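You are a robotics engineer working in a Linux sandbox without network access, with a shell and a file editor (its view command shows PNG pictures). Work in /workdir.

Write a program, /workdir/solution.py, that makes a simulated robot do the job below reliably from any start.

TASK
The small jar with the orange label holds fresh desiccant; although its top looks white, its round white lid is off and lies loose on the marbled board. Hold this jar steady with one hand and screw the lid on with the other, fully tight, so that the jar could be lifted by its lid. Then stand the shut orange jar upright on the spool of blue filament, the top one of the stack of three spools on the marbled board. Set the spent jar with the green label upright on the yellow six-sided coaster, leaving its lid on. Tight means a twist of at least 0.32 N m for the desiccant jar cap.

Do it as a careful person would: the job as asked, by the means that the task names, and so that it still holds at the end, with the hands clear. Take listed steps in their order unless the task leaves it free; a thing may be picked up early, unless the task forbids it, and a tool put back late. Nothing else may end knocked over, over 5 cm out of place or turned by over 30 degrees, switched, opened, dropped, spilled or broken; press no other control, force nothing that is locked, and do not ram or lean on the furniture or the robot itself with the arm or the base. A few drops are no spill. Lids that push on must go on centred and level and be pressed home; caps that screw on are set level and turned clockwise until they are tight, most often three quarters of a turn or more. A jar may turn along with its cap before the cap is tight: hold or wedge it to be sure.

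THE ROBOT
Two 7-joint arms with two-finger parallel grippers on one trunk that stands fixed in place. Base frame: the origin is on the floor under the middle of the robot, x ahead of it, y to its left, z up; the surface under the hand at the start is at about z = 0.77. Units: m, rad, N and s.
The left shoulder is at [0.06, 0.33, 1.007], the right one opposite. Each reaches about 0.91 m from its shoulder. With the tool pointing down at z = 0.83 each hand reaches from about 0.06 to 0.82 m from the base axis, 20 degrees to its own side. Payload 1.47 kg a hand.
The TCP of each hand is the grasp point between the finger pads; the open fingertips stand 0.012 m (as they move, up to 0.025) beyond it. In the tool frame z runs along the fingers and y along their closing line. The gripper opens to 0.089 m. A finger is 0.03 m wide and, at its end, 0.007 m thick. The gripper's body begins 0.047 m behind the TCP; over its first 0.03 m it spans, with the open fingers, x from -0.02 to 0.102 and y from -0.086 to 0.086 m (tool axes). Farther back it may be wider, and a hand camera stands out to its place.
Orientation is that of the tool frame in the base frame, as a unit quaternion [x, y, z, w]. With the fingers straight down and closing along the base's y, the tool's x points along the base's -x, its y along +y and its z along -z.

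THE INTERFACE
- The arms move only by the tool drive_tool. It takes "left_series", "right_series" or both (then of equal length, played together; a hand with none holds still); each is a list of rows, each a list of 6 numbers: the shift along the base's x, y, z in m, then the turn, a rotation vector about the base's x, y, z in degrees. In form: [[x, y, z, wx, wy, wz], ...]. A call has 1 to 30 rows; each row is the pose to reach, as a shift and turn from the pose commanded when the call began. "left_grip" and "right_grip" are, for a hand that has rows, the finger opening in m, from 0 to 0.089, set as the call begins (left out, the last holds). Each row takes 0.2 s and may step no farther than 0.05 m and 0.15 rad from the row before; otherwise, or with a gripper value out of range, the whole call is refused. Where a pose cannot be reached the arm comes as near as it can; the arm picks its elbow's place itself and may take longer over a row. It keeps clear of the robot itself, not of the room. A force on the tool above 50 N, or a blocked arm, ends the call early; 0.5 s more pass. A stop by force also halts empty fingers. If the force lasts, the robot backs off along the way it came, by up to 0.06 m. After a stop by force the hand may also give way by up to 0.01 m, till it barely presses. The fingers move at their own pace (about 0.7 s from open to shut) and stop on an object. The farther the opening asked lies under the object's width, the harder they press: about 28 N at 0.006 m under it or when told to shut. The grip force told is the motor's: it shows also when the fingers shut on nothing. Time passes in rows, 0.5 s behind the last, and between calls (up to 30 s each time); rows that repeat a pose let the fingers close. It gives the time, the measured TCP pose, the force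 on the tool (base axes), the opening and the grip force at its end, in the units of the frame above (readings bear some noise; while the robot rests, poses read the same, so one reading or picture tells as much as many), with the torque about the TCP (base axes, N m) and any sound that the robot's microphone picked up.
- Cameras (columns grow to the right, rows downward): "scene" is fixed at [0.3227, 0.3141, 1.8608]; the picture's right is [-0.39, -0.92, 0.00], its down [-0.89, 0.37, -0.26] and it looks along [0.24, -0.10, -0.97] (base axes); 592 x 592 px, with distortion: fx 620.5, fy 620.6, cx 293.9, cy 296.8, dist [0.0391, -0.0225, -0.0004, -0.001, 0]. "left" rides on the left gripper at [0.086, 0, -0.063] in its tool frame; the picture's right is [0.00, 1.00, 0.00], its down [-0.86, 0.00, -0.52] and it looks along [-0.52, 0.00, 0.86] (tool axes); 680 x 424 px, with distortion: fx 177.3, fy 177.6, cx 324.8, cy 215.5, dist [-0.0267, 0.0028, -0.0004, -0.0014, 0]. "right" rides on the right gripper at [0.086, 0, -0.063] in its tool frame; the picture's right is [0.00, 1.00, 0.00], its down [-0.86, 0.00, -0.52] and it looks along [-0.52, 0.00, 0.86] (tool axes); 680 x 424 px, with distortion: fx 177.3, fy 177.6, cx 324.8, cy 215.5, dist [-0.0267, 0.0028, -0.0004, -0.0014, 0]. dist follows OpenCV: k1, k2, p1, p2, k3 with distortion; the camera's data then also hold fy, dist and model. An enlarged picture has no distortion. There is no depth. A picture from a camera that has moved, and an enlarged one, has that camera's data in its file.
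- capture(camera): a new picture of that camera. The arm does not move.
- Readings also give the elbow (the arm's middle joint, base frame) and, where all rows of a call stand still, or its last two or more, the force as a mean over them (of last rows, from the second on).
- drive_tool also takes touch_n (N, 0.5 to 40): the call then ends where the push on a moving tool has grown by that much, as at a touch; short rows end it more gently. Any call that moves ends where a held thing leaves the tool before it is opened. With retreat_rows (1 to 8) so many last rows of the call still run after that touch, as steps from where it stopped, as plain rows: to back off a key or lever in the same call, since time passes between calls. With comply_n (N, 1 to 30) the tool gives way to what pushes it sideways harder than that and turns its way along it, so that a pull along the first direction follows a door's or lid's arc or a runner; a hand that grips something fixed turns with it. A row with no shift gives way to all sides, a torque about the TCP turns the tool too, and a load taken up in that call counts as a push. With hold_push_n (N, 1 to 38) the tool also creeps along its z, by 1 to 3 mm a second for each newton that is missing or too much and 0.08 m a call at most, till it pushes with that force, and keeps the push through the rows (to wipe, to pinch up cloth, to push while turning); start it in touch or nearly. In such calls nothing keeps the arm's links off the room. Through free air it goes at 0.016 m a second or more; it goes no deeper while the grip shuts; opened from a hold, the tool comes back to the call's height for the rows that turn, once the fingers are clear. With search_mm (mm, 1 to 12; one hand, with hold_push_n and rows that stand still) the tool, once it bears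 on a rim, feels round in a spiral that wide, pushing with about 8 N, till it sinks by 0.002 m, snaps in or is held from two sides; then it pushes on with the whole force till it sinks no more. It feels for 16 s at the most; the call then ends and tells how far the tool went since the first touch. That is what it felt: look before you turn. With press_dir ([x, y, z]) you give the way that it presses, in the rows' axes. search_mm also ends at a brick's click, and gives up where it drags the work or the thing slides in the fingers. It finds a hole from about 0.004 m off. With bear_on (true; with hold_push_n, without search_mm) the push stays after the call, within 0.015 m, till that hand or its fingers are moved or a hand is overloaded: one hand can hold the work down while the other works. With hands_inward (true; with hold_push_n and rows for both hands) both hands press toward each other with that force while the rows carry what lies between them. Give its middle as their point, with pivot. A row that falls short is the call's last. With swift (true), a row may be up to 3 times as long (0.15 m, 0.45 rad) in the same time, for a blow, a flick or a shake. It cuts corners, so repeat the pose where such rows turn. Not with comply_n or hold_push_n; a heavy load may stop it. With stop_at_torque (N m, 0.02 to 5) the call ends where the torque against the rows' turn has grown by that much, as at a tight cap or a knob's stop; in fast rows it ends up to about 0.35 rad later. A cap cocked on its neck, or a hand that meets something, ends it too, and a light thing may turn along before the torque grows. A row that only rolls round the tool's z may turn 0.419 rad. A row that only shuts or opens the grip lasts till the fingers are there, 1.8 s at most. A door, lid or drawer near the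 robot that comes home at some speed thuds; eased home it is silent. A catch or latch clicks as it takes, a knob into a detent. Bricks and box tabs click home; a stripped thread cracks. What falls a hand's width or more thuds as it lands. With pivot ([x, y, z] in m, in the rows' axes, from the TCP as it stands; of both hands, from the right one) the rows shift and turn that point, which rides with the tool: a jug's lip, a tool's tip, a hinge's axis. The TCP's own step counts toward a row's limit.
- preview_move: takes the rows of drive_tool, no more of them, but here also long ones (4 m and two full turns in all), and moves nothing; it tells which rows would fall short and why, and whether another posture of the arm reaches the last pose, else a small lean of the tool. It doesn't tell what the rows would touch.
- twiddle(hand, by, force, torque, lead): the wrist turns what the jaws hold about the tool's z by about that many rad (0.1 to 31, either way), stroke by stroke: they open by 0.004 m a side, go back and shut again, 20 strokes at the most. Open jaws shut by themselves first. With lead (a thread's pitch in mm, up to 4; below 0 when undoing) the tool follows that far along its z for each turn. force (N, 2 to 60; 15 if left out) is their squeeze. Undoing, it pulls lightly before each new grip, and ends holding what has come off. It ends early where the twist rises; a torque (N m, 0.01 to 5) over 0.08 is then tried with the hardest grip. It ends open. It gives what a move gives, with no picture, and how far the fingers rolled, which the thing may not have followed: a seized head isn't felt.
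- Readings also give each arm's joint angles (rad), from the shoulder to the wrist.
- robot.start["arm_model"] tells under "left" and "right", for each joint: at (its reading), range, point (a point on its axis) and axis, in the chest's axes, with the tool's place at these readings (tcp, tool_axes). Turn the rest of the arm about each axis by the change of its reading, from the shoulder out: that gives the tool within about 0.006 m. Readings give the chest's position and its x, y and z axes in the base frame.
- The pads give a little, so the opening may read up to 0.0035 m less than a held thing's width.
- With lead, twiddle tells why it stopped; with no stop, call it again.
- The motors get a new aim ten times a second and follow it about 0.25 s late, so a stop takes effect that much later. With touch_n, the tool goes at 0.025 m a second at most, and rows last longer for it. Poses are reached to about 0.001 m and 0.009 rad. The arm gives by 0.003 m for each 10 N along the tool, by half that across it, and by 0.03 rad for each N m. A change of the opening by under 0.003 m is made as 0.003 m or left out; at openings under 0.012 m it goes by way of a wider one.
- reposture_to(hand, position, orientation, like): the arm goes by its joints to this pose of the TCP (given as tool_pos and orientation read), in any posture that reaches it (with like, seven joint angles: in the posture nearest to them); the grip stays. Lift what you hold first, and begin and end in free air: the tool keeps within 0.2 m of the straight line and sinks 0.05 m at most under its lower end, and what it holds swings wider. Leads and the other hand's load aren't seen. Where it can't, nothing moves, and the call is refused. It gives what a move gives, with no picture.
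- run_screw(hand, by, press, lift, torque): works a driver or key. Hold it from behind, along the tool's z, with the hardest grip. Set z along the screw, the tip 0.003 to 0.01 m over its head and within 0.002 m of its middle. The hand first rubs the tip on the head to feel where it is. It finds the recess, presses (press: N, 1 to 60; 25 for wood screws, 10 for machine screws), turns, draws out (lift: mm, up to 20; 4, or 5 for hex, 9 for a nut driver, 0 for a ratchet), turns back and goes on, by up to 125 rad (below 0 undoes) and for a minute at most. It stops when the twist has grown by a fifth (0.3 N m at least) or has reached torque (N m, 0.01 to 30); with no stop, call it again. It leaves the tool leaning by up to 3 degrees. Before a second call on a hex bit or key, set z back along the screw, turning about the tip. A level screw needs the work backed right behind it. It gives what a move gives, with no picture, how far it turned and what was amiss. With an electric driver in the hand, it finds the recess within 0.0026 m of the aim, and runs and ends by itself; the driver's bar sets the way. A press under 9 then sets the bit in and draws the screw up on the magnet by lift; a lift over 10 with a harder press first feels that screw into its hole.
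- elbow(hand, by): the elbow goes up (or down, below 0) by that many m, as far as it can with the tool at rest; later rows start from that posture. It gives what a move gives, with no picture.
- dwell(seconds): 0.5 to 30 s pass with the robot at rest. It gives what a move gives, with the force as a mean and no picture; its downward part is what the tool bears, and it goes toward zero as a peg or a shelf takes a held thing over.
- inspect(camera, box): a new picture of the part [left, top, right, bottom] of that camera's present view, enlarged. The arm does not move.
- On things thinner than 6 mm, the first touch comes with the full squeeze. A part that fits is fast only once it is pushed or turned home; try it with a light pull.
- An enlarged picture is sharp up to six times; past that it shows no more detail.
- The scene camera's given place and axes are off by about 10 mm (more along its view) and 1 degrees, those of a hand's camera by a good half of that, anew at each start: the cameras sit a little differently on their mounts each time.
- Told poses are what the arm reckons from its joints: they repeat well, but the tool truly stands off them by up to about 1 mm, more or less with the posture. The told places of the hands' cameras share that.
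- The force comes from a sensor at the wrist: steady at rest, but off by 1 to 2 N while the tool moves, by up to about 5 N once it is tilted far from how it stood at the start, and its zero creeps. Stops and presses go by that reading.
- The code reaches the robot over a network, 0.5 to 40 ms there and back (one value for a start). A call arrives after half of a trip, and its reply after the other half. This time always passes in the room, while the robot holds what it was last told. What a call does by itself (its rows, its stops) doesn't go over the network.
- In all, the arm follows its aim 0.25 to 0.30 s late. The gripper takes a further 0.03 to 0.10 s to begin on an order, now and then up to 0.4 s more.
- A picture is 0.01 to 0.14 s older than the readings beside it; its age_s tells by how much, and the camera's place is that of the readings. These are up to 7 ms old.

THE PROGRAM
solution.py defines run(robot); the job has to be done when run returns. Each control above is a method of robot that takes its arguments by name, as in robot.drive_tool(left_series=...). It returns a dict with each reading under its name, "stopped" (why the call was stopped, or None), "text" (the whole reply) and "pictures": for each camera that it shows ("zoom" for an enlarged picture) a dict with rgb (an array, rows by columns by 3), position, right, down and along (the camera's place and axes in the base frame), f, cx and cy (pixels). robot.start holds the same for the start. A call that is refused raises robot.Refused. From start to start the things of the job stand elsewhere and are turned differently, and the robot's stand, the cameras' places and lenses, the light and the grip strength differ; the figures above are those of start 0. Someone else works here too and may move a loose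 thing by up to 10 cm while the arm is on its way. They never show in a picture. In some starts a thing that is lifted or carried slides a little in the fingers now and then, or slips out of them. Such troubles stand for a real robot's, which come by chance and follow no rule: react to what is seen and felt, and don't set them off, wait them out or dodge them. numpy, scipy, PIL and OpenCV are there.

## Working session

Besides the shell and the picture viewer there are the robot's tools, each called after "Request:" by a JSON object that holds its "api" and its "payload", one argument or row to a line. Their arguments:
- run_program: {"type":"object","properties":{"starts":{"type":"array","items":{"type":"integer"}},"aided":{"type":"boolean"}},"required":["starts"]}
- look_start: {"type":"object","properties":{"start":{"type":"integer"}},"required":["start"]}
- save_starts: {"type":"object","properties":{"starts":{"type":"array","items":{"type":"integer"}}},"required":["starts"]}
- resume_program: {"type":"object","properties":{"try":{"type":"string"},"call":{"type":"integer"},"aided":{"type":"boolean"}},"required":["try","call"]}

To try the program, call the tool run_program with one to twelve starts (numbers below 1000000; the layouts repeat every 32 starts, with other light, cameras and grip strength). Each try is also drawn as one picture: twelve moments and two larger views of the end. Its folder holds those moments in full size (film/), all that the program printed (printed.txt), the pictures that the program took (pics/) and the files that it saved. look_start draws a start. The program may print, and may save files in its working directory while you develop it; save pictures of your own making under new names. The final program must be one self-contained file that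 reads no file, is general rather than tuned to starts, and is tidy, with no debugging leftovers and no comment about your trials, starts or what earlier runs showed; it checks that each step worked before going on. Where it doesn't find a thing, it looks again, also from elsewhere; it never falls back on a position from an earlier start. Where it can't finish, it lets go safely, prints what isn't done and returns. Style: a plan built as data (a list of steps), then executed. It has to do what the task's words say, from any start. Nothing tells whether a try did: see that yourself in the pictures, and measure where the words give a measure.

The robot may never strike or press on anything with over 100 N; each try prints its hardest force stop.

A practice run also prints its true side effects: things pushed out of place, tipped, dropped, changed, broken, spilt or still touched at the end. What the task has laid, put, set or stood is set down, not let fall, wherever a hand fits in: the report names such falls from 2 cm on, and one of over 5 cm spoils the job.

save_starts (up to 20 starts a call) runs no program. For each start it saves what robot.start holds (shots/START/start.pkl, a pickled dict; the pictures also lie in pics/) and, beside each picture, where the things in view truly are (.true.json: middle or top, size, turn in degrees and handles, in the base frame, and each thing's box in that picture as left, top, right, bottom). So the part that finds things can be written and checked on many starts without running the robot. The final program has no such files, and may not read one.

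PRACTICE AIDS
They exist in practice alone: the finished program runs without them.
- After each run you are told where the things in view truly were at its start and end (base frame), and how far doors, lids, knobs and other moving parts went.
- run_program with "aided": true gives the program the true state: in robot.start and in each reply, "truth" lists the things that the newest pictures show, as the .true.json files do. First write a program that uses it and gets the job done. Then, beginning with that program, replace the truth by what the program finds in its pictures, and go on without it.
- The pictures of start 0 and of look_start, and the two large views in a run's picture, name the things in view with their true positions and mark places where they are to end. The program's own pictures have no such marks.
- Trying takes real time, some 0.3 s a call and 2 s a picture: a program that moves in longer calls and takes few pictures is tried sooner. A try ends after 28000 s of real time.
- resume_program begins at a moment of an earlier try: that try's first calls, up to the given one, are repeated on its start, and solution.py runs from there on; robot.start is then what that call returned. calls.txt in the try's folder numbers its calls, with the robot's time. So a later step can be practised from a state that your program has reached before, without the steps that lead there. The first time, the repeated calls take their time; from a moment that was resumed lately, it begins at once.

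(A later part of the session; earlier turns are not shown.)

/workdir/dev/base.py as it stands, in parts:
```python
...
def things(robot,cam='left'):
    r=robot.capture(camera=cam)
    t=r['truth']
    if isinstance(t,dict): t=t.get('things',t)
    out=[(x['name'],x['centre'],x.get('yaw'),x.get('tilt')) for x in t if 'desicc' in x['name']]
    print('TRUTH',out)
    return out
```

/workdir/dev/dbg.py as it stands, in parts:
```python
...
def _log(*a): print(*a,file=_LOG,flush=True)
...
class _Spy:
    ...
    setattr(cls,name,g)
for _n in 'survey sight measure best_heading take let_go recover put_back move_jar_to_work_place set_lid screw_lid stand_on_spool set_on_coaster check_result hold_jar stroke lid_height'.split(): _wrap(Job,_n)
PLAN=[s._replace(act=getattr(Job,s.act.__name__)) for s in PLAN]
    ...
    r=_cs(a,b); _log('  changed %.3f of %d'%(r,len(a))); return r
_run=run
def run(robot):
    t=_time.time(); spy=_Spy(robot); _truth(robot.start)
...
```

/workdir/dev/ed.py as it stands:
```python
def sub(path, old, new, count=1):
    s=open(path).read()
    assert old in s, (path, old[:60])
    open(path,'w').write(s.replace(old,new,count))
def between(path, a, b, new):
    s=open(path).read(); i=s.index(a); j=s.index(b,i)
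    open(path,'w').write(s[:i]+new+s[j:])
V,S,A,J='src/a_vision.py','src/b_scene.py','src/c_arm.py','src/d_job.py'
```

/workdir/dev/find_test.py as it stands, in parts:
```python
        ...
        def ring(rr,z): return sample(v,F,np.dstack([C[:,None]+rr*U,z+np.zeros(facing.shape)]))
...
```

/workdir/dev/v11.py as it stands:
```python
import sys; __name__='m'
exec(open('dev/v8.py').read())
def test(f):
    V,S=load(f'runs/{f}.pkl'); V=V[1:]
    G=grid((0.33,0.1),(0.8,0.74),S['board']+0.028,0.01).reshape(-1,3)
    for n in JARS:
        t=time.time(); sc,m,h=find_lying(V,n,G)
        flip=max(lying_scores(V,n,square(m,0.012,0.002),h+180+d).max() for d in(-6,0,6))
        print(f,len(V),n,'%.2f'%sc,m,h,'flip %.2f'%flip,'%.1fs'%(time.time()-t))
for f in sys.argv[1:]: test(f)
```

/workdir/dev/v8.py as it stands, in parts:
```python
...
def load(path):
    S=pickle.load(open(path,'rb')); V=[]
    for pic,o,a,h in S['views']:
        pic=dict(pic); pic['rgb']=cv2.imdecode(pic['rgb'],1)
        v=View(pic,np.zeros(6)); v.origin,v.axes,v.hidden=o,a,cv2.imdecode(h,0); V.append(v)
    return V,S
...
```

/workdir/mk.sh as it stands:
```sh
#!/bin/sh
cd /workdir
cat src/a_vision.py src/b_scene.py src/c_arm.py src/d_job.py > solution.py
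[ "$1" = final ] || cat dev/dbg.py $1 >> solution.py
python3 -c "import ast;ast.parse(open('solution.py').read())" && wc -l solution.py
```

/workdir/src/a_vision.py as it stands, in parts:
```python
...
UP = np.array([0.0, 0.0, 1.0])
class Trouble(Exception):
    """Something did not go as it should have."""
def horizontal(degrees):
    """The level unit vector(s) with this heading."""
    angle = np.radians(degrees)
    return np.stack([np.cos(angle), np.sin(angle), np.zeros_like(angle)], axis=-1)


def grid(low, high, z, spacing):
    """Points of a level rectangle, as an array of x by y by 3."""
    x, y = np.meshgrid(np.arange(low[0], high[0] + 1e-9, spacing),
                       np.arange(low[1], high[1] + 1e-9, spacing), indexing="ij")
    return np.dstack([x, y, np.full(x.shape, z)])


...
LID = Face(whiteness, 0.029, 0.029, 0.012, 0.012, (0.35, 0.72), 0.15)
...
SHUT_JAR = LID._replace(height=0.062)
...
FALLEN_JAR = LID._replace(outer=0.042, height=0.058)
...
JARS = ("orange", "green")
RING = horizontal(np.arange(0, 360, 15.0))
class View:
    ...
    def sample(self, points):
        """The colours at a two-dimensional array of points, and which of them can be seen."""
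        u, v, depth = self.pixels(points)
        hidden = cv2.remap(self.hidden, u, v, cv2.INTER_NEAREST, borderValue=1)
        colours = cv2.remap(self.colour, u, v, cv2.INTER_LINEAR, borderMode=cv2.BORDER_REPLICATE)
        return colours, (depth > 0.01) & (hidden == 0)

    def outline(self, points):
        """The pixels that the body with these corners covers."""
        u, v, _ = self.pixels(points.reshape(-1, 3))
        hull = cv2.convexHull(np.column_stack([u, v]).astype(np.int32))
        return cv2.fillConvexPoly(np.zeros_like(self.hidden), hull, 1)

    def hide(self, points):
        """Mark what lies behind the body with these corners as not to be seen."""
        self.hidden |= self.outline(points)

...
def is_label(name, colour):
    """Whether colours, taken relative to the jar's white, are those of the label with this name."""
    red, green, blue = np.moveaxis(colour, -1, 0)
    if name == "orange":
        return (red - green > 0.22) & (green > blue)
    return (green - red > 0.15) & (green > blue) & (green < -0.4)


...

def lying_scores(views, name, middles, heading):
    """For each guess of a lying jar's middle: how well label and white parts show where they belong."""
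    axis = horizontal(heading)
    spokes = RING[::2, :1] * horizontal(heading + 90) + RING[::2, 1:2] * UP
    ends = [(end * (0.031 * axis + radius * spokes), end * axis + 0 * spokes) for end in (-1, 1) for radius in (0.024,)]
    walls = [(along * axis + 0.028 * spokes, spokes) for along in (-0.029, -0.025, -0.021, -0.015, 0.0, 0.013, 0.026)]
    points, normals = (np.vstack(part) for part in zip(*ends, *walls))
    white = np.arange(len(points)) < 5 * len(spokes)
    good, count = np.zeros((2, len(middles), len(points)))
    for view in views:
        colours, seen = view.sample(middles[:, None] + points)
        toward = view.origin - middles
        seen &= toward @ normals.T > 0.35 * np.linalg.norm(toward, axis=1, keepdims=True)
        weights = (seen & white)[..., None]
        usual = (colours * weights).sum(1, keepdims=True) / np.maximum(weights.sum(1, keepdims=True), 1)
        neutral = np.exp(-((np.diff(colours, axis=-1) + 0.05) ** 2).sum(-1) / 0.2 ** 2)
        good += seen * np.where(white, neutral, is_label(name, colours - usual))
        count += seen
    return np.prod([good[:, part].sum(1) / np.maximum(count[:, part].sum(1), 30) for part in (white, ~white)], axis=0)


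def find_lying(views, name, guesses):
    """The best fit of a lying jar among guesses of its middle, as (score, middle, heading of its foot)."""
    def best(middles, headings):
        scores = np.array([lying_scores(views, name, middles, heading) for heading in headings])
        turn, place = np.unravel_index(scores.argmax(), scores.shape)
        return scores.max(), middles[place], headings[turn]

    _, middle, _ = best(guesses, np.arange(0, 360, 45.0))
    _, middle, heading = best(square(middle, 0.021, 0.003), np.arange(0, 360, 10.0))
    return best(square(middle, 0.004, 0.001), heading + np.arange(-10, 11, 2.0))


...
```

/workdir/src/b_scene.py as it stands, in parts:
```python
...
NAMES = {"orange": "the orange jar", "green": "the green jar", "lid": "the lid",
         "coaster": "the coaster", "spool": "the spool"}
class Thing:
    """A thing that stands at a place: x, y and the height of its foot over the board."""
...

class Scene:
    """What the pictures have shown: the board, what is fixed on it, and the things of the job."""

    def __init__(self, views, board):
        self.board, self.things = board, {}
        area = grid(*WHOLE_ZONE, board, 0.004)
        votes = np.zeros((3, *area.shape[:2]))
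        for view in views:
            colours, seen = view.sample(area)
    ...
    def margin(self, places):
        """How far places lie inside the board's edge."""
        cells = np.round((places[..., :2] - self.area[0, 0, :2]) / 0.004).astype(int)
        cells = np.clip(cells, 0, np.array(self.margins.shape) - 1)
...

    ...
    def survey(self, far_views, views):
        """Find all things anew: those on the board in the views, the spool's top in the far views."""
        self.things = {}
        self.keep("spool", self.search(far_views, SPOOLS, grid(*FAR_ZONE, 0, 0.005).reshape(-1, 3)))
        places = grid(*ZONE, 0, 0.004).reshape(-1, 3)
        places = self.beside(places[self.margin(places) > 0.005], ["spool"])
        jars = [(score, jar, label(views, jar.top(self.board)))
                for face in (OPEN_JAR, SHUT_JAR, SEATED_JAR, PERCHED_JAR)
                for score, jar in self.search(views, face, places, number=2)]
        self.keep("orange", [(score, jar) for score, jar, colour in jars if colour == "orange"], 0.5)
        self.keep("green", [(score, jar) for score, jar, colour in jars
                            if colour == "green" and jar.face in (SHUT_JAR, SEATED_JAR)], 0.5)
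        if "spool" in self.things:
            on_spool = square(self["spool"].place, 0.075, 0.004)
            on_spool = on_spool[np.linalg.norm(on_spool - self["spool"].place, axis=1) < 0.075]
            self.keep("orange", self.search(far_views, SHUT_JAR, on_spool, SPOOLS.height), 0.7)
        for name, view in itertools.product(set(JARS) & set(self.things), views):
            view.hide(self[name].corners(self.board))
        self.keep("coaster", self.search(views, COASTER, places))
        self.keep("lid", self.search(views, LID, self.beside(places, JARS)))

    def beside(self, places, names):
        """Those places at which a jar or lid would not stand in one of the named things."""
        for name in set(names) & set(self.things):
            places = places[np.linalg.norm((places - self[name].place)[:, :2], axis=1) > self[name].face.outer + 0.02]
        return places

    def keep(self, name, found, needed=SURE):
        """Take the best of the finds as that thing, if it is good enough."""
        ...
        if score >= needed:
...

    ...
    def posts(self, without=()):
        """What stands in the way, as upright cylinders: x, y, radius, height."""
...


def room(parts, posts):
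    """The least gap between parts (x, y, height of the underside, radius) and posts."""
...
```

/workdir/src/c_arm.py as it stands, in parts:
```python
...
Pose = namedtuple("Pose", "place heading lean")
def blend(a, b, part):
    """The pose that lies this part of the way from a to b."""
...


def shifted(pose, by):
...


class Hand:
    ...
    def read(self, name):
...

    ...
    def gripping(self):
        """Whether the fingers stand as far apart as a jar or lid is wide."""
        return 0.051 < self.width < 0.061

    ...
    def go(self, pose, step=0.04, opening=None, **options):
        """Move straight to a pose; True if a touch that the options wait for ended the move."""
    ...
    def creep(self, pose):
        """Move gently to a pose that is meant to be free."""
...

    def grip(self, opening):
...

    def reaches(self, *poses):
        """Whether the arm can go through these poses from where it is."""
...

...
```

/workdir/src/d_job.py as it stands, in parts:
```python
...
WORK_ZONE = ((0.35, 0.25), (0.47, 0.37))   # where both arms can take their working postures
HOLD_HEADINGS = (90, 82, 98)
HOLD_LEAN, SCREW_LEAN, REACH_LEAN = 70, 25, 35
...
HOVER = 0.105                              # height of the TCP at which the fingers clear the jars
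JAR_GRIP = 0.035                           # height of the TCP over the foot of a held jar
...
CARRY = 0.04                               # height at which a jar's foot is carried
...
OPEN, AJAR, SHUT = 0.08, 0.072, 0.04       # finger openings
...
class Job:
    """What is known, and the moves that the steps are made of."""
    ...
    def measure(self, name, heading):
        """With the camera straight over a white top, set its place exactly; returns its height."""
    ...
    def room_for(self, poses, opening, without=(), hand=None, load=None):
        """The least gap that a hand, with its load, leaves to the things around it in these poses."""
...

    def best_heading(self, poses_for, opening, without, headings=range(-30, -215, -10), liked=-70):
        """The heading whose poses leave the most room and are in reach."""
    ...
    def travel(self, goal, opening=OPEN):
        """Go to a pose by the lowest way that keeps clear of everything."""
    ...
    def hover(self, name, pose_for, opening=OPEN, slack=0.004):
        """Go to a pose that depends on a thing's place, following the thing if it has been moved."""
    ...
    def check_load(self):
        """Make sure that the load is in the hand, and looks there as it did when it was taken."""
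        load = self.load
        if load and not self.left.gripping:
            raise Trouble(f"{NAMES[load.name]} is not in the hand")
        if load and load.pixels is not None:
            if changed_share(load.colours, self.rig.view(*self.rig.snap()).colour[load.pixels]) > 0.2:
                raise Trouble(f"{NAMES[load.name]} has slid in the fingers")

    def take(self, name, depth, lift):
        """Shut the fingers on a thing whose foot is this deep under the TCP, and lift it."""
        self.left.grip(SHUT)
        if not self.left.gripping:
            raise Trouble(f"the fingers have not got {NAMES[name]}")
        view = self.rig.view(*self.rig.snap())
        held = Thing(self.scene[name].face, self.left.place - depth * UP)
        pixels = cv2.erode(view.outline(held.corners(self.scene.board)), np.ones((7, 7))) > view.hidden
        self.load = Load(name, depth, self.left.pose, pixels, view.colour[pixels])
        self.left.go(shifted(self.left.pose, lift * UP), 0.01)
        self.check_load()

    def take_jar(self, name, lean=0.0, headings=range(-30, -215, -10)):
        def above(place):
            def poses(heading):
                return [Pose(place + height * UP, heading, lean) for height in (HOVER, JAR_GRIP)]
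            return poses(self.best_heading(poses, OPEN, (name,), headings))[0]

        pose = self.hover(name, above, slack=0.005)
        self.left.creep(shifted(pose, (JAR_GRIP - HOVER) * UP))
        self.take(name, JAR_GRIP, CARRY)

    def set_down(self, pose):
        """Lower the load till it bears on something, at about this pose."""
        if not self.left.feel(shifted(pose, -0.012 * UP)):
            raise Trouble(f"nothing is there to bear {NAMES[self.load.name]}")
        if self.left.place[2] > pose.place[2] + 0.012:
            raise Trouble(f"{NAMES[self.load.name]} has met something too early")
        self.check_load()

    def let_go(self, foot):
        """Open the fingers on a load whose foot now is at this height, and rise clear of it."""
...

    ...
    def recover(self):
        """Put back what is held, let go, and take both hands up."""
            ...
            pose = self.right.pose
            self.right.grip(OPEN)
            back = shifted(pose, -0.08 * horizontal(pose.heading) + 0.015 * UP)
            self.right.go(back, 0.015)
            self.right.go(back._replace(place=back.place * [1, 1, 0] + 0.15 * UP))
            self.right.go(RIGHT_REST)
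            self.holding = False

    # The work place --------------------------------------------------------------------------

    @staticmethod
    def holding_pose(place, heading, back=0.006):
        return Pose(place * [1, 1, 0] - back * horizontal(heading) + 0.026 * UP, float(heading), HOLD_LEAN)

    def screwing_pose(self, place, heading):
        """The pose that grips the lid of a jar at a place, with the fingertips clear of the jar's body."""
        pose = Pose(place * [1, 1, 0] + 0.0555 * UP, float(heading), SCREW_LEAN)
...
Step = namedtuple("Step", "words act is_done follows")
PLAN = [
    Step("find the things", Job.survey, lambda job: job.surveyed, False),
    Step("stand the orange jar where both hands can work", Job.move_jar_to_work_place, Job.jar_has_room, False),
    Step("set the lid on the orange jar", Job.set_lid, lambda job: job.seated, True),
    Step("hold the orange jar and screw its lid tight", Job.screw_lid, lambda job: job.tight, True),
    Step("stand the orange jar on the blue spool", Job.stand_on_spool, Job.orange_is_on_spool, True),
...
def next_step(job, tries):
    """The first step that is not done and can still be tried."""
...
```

```bash
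cd /workdir && cat > /tmp/e3.py <<'E'
exec(open('dev/ed.py').read())
between(V,'def lying_scores','def find_lying','''def lying_scores(views, name, middles, heading):
    """For each guess of a lying jar's middle: how well its white and coloured parts show where they belong."""
    axis = horizontal(heading)
    spokes = RING[::2, :1] * horizontal(heading + 90) + RING[::2, 1:2] * UP
    rings = [("end", 0.031 * end, 0.024, end * axis + 0 * spokes) for end in (-1, 1)]
    rings += [("lid", along, 0.029, spokes) for along in (-0.029, -0.025, -0.021)]
    rings += [("label", along, 0.028, spokes) for along in (-0.015, 0.0, 0.013, 0.026)]
    rings += [("past the foot", 0.036, 0.028, 0.7 * (spokes - axis))]
    parts = np.repeat([ring[0] for ring in rings], len(spokes))
    points = np.vstack([along * axis + radius * spokes for _, along, radius, _ in rings])
    normals = np.vstack([ring[3] for ring in rings])
    good, count = np.zeros((2, len(middles), len(points)))
    for view in views:
        colours, seen = view.sample(middles[:, None] + points)
        toward = view.origin - middles
        seen &= toward @ normals.T > 0.35 * np.linalg.norm(toward, axis=1, keepdims=True)
        weights = (seen & np.isin(parts, ("end", "lid")))[..., None]
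        white = (colours * weights).sum(1, keepdims=True) / np.maximum(weights.sum(1, keepdims=True), 1)
        neutral = np.exp(-((np.diff(colours, axis=-1) + 0.05) ** 2).sum(-1) / 0.2 ** 2)
        good += seen * np.where(parts == "label", is_label(name, colours - white), neutral)
        count += seen
    share = {part: good[:, parts == part].sum(1) / np.maximum(count[:, parts == part].sum(1), 10) for part in set(parts)}
    return share["end"] * share["lid"] * share["label"] * (1 - 0.5 * share["past the foot"])


''')
sub(S,'''class Scene:''','''class FallenJar(Thing):
    """A jar that lies on its side, with its foot toward a heading."""

    def __init__(self, place, heading):
        super().__init__(FALLEN_JAR, place)
        self.heading = heading

    def corners(self, board):
        rim = LID.outer * (RING[:, :1] * horizontal(self.heading + 90) + (RING[:, 1:2] + 1) * UP) + self.place + board * UP
        return np.array([rim + end * SHUT_JAR.height / 2 * horizontal(self.heading) for end in (-1, 1)])


class Scene:''')
sub(S,'''        for name, view in itertools.product(set(JARS) & set(self.things), views):
            view.hide(self[name].corners(self.board))
''','''        self.hide(views, ["spool"])
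        for name in set(JARS) - set(self.things):
            score, middle, heading = find_lying(views, name, places[::5] + (self.board + LID.outer) * UP)
            self.keep(name, [(score, FallenJar(middle * [1, 1, 0], heading))], 0.25)
        self.hide(views, JARS)
''')
sub(S,'''    def beside(self''','''    def hide(self, views, names):
        """Mark what lies behind the named things as not to be seen."""
        for name, view in itertools.product(set(names) & set(self.things), views):
            view.hide(self[name].corners(self.board))

    def beside(self''')
sub(A,"0.051 < self.width < 0.061","0.051 < self.width < 0.065")
sub(A,"as a jar or lid is wide","as a jar or lid measures")
sub(J,'''        held = Thing(self.scene[name].face, self.left.place - depth * UP)
        pixels = cv2.erode(view.outline(held.corners(self.scene.board)), np.ones((7, 7))) > view.hidden
''','''        pixels = cv2.erode(view.outline(self.scene[name].corners(self.scene.board)), np.ones((7, 7))) > view.hidden
''')
sub(J,"[load.pixels]) > 0.2:","[load.pixels]) > 0.26:")
between(J,'''    def take_jar(''','''    def set_down(''','''    def take_jar(self, name, lean=0.0, headings=range(-30, -215, -10)):
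        def above(place):
            def poses(heading):
                return [Pose(place + height * UP, heading, lean) for height in (HOVER, JAR_GRIP)]

            self.measure(name, self.best_heading(poses, OPEN, (name,), headings))
            return poses(self.best_heading(poses, OPEN, (name,), headings))[0]

        pose = self.hover(name, above, slack=0.012)
        self.left.creep(shifted(pose, (JAR_GRIP - HOVER) * UP))
        self.take(name, JAR_GRIP, CARRY)

''')
sub(J,'''    # The work place ---''','''    # A jar that has fallen over --------------------------------------------------------------

    def fallen(self):
        return [name for name, thing in self.scene.things.items() if isinstance(thing, FallenJar)]

    def grip_on_fallen(self, name):
        """A pose for gripping a lying jar, and the lean at which it then stands, if the hand can turn so far."""
        jar = self.scene[name]
        place = jar.place - 0.004 * horizontal(jar.heading) + 0.03 * UP
        grips = [(0, 30, -60), (180, -60, 30)]
        grips += [(turn, lean, None) for lean in (0, 30, -30) for turn in (0, 180, 90, 270)]
        for needed, (turn, lean, upright) in itertools.product((0.008, -0.002), grips):
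            pose = Pose(place, (jar.heading + turn + 320) % 360 - 320, float(lean))
            poses = [shifted(pose, rise * UP) for rise in (0.09, 0.045, 0)]
            if self.room_for(poses, OPEN, (name,)) > needed and self.left.reaches(*poses):
                return pose, upright
        raise Trouble(f"there is no room to take up {NAMES[name]}")

    def stand_up(self):
        """Carry a lying jar to a free place, and stand it there if the grip allows; else lay it there."""
        name = self.fallen()[0]
        pose, upright = self.grip_on_fallen(name)
        lean, depth = (pose.lean, pose.place[2]) if upright is None else (upright, JAR_GRIP)
        places = grid(*FREE_ZONE, 0, 0.02).reshape(-1, 3)
        place = max(places, key=lambda place: min(
            room(np.array([[*place, 0.0]]), self.scene.posts((name,))), self.scene.margin(place) + 0.03))

        def poses(heading):
            return [Pose(place + (depth + rise) * UP, heading, lean) for rise in (0.06, 0)]

        self.travel(shifted(pose, 0.09 * UP))
        self.left.creep(pose)
        self.take(name, FALLEN_JAR.outer, 0.06)
        above, down = poses(self.best_heading(poses, AJAR, (name,), range(0, -280, -15), pose.heading))
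        self.travel(above)
        self.set_down(down)
        self.let_go(0.0)
        self.surveyed = False

    # The work place ---''')
sub(J,'''HOLD_HEADINGS =''','''FREE_ZONE = ((0.40, 0.22), (0.58, 0.54))   # where the left hand can lean far to any side
HOLD_HEADINGS =''')
sub(J,'''    Step("stand the orange jar where''','''    Step("stand up a jar that has fallen over", Job.stand_up, lambda job: not job.fallen(), False),
    Step("stand the orange jar where''')
s=open('dev/dbg.py').read()
s=s.replace("_run=run\n","""_fl=find_lying
def find_lying(views,name,g):
    r=_fl(views,name,g); _log('  lying',name,round(r[0],2),r[1],r[2]); return r
_run=run
""").replace("let_go recover","let_go stand_up grip_on_fallen recover")
open('dev/dbg.py','w').write(s)
E
python3 /tmp/e3.py; ./mk.sh; sed -i 's/V=V\[1:\]$/V=V[1:]\n    sp=Thing(SPOOLS,max(Scene(V,S["board"]).search([load(f"runs\/{f}.pkl")[0][0]],SPOOLS,grid(*FAR_ZONE,0,0.005).reshape(-1,3)))[1].place)\n    for v in V: v.hide(sp.corners(S["board"]))/' dev/v11.py; python3 dev/v11.py 016_start35/survey{4,5,12,1} 015_start19/survey3 016_start28/survey1 016_start26/survey2
```

```text
1274 solution.py
016_start35/survey4 5 orange 0.69 [0.644 0.34  0.815] 136.0 flip 0.32 2.4s
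016_start35/survey4 5 green 0.08 [0.516 0.45  0.815] 76.0 flip 0.01 2.4s
016_start35/survey5 8 orange 0.64 [0.644 0.34  0.815] 136.0 flip 0.33 4.0s
016_start35/survey5 8 green 0.10 [0.521 0.444 0.815] 58.0 flip 0.01 4.2s
016_start35/survey12 5 orange 0.69 [0.645 0.341 0.815] 138.0 flip 0.33 1.9s
016_start35/survey12 5 green 0.04 [0.456 0.543 0.815] -2.0 flip 0.01 1.9s
016_start35/survey1 5 orange 0.19 [0.328 0.462 0.815] 322.0 flip 0.00 1.9s
016_start35/survey1 5 green 0.08 [0.512 0.435 0.815] 48.0 flip 0.01 2.0s
015_start19/survey3 5 orange 0.19 [0.411 0.429 0.815] 294.0 flip 0.00 1.9s
015_start19/survey3 5 green 0.09 [0.566 0.433 0.815] 50.0 flip 0.01 2.0s
016_start28/survey1 5 orange 0.29 [0.649 0.09  0.813] 274.0 flip 0.14 1.9s
016_start28/survey1 5 green 0.08 [0.496 0.467 0.813] 198.0 flip 0.03 1.9s
016_start26/survey2 5 orange 0.07 [0.331 0.465 0.815] 330.0 flip 0.00 2.0s
016_start26/survey2 5 green 0.04 [0.598 0.34  0.815] 60.0 flip 0.01 2.0s
```

```bash
cd /workdir && sed -i 's/FallenJar(middle \* \[1, 1, 0\], heading))\], 0.25)/FallenJar(middle * [1, 1, 0], heading))], 0.3)/' src/b_scene.py && cat > dev/x3.py <<'E'


def run(robot):
    spy=_Spy(robot); job=Job(spy); L=job.left; rng=np.random.default_rng(int(1e4*robot.start['left_tool_pos'][0]+robot.start['pictures']['left']['f']*100))
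    def truth(name):
        t=spy.capture(camera='scene')['truth']; t=t.get('things') if isinstance(t,dict) else t
        return [(x['name'][-3:],np.round(x['centre'],3).tolist(),x.get('tilt')) for x in t if 'desicc' in x['name']]
    def until(done):
        tries=dict.fromkeys(PLAN,0)
        while (step:=next_step(job,tries)) and not done(step):
            tries[step]+=1
            try: step.act(job)
            except (Trouble,robot.Refused) as e:
                print('  ',step.words,e,flush=True)
                try: job.recover()
                except (Trouble,robot.Refused) as e: print('  recover',e)
            if step is PLAN[0] and job.scene: print('   survey',{n:(t.place[:2].round(3).tolist(),getattr(t,'heading',t.face.height)) for n,t in job.scene.things.items() if n in JARS},flush=True)
    until(lambda s: s is PLAN[5])
    for k in range(4):
        name=('orange','green','orange','orange')[k]
        try:
            job.take_jar(name,35.0,range(-60,-170,-10))
            sp=job.scene['spool'].place
            if name=='orange':
                goal=Pose(sp-0.17*horizontal(-11.)+0.273*UP,-11.0,35.0); a=L.pose; f=rng.uniform(0.6,0.95)
                L.go(blend(a,goal,f)._replace(lean=35-rng.uniform(15,40)))
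            else:
                P=grid((0.4,0.25),(0.6,0.55),0,0.02).reshape(-1,3); P=[p for p in P if room(np.array([[*p,0.]]),job.scene.posts((name,)))>0.07]
                L.go(shifted(L.pose,0.05*UP)); L.go(Pose(P[rng.integers(len(P))]+0.1*UP,rng.uniform(-200,-30),-40.0))
            job.load=None; L.grip(0.089); job.rig.reading=spy.dwell(seconds=2); job.surveyed=False
            print('drop',name,L.place.round(3),flush=True); _log('DROP',name)
            L.go(L.pose._replace(place=L.place*[1,1,0]+0.27*UP,lean=0.0))
            until(lambda s: s not in PLAN[:2])
            print('  ->',_TR.get('now'),flush=True)
        except Trouble as e:
            print('x',e); job.recover(); until(lambda s: s not in PLAN[:2])
E
./mk.sh dev/x3.py
```

```text
1310 solution.py
```

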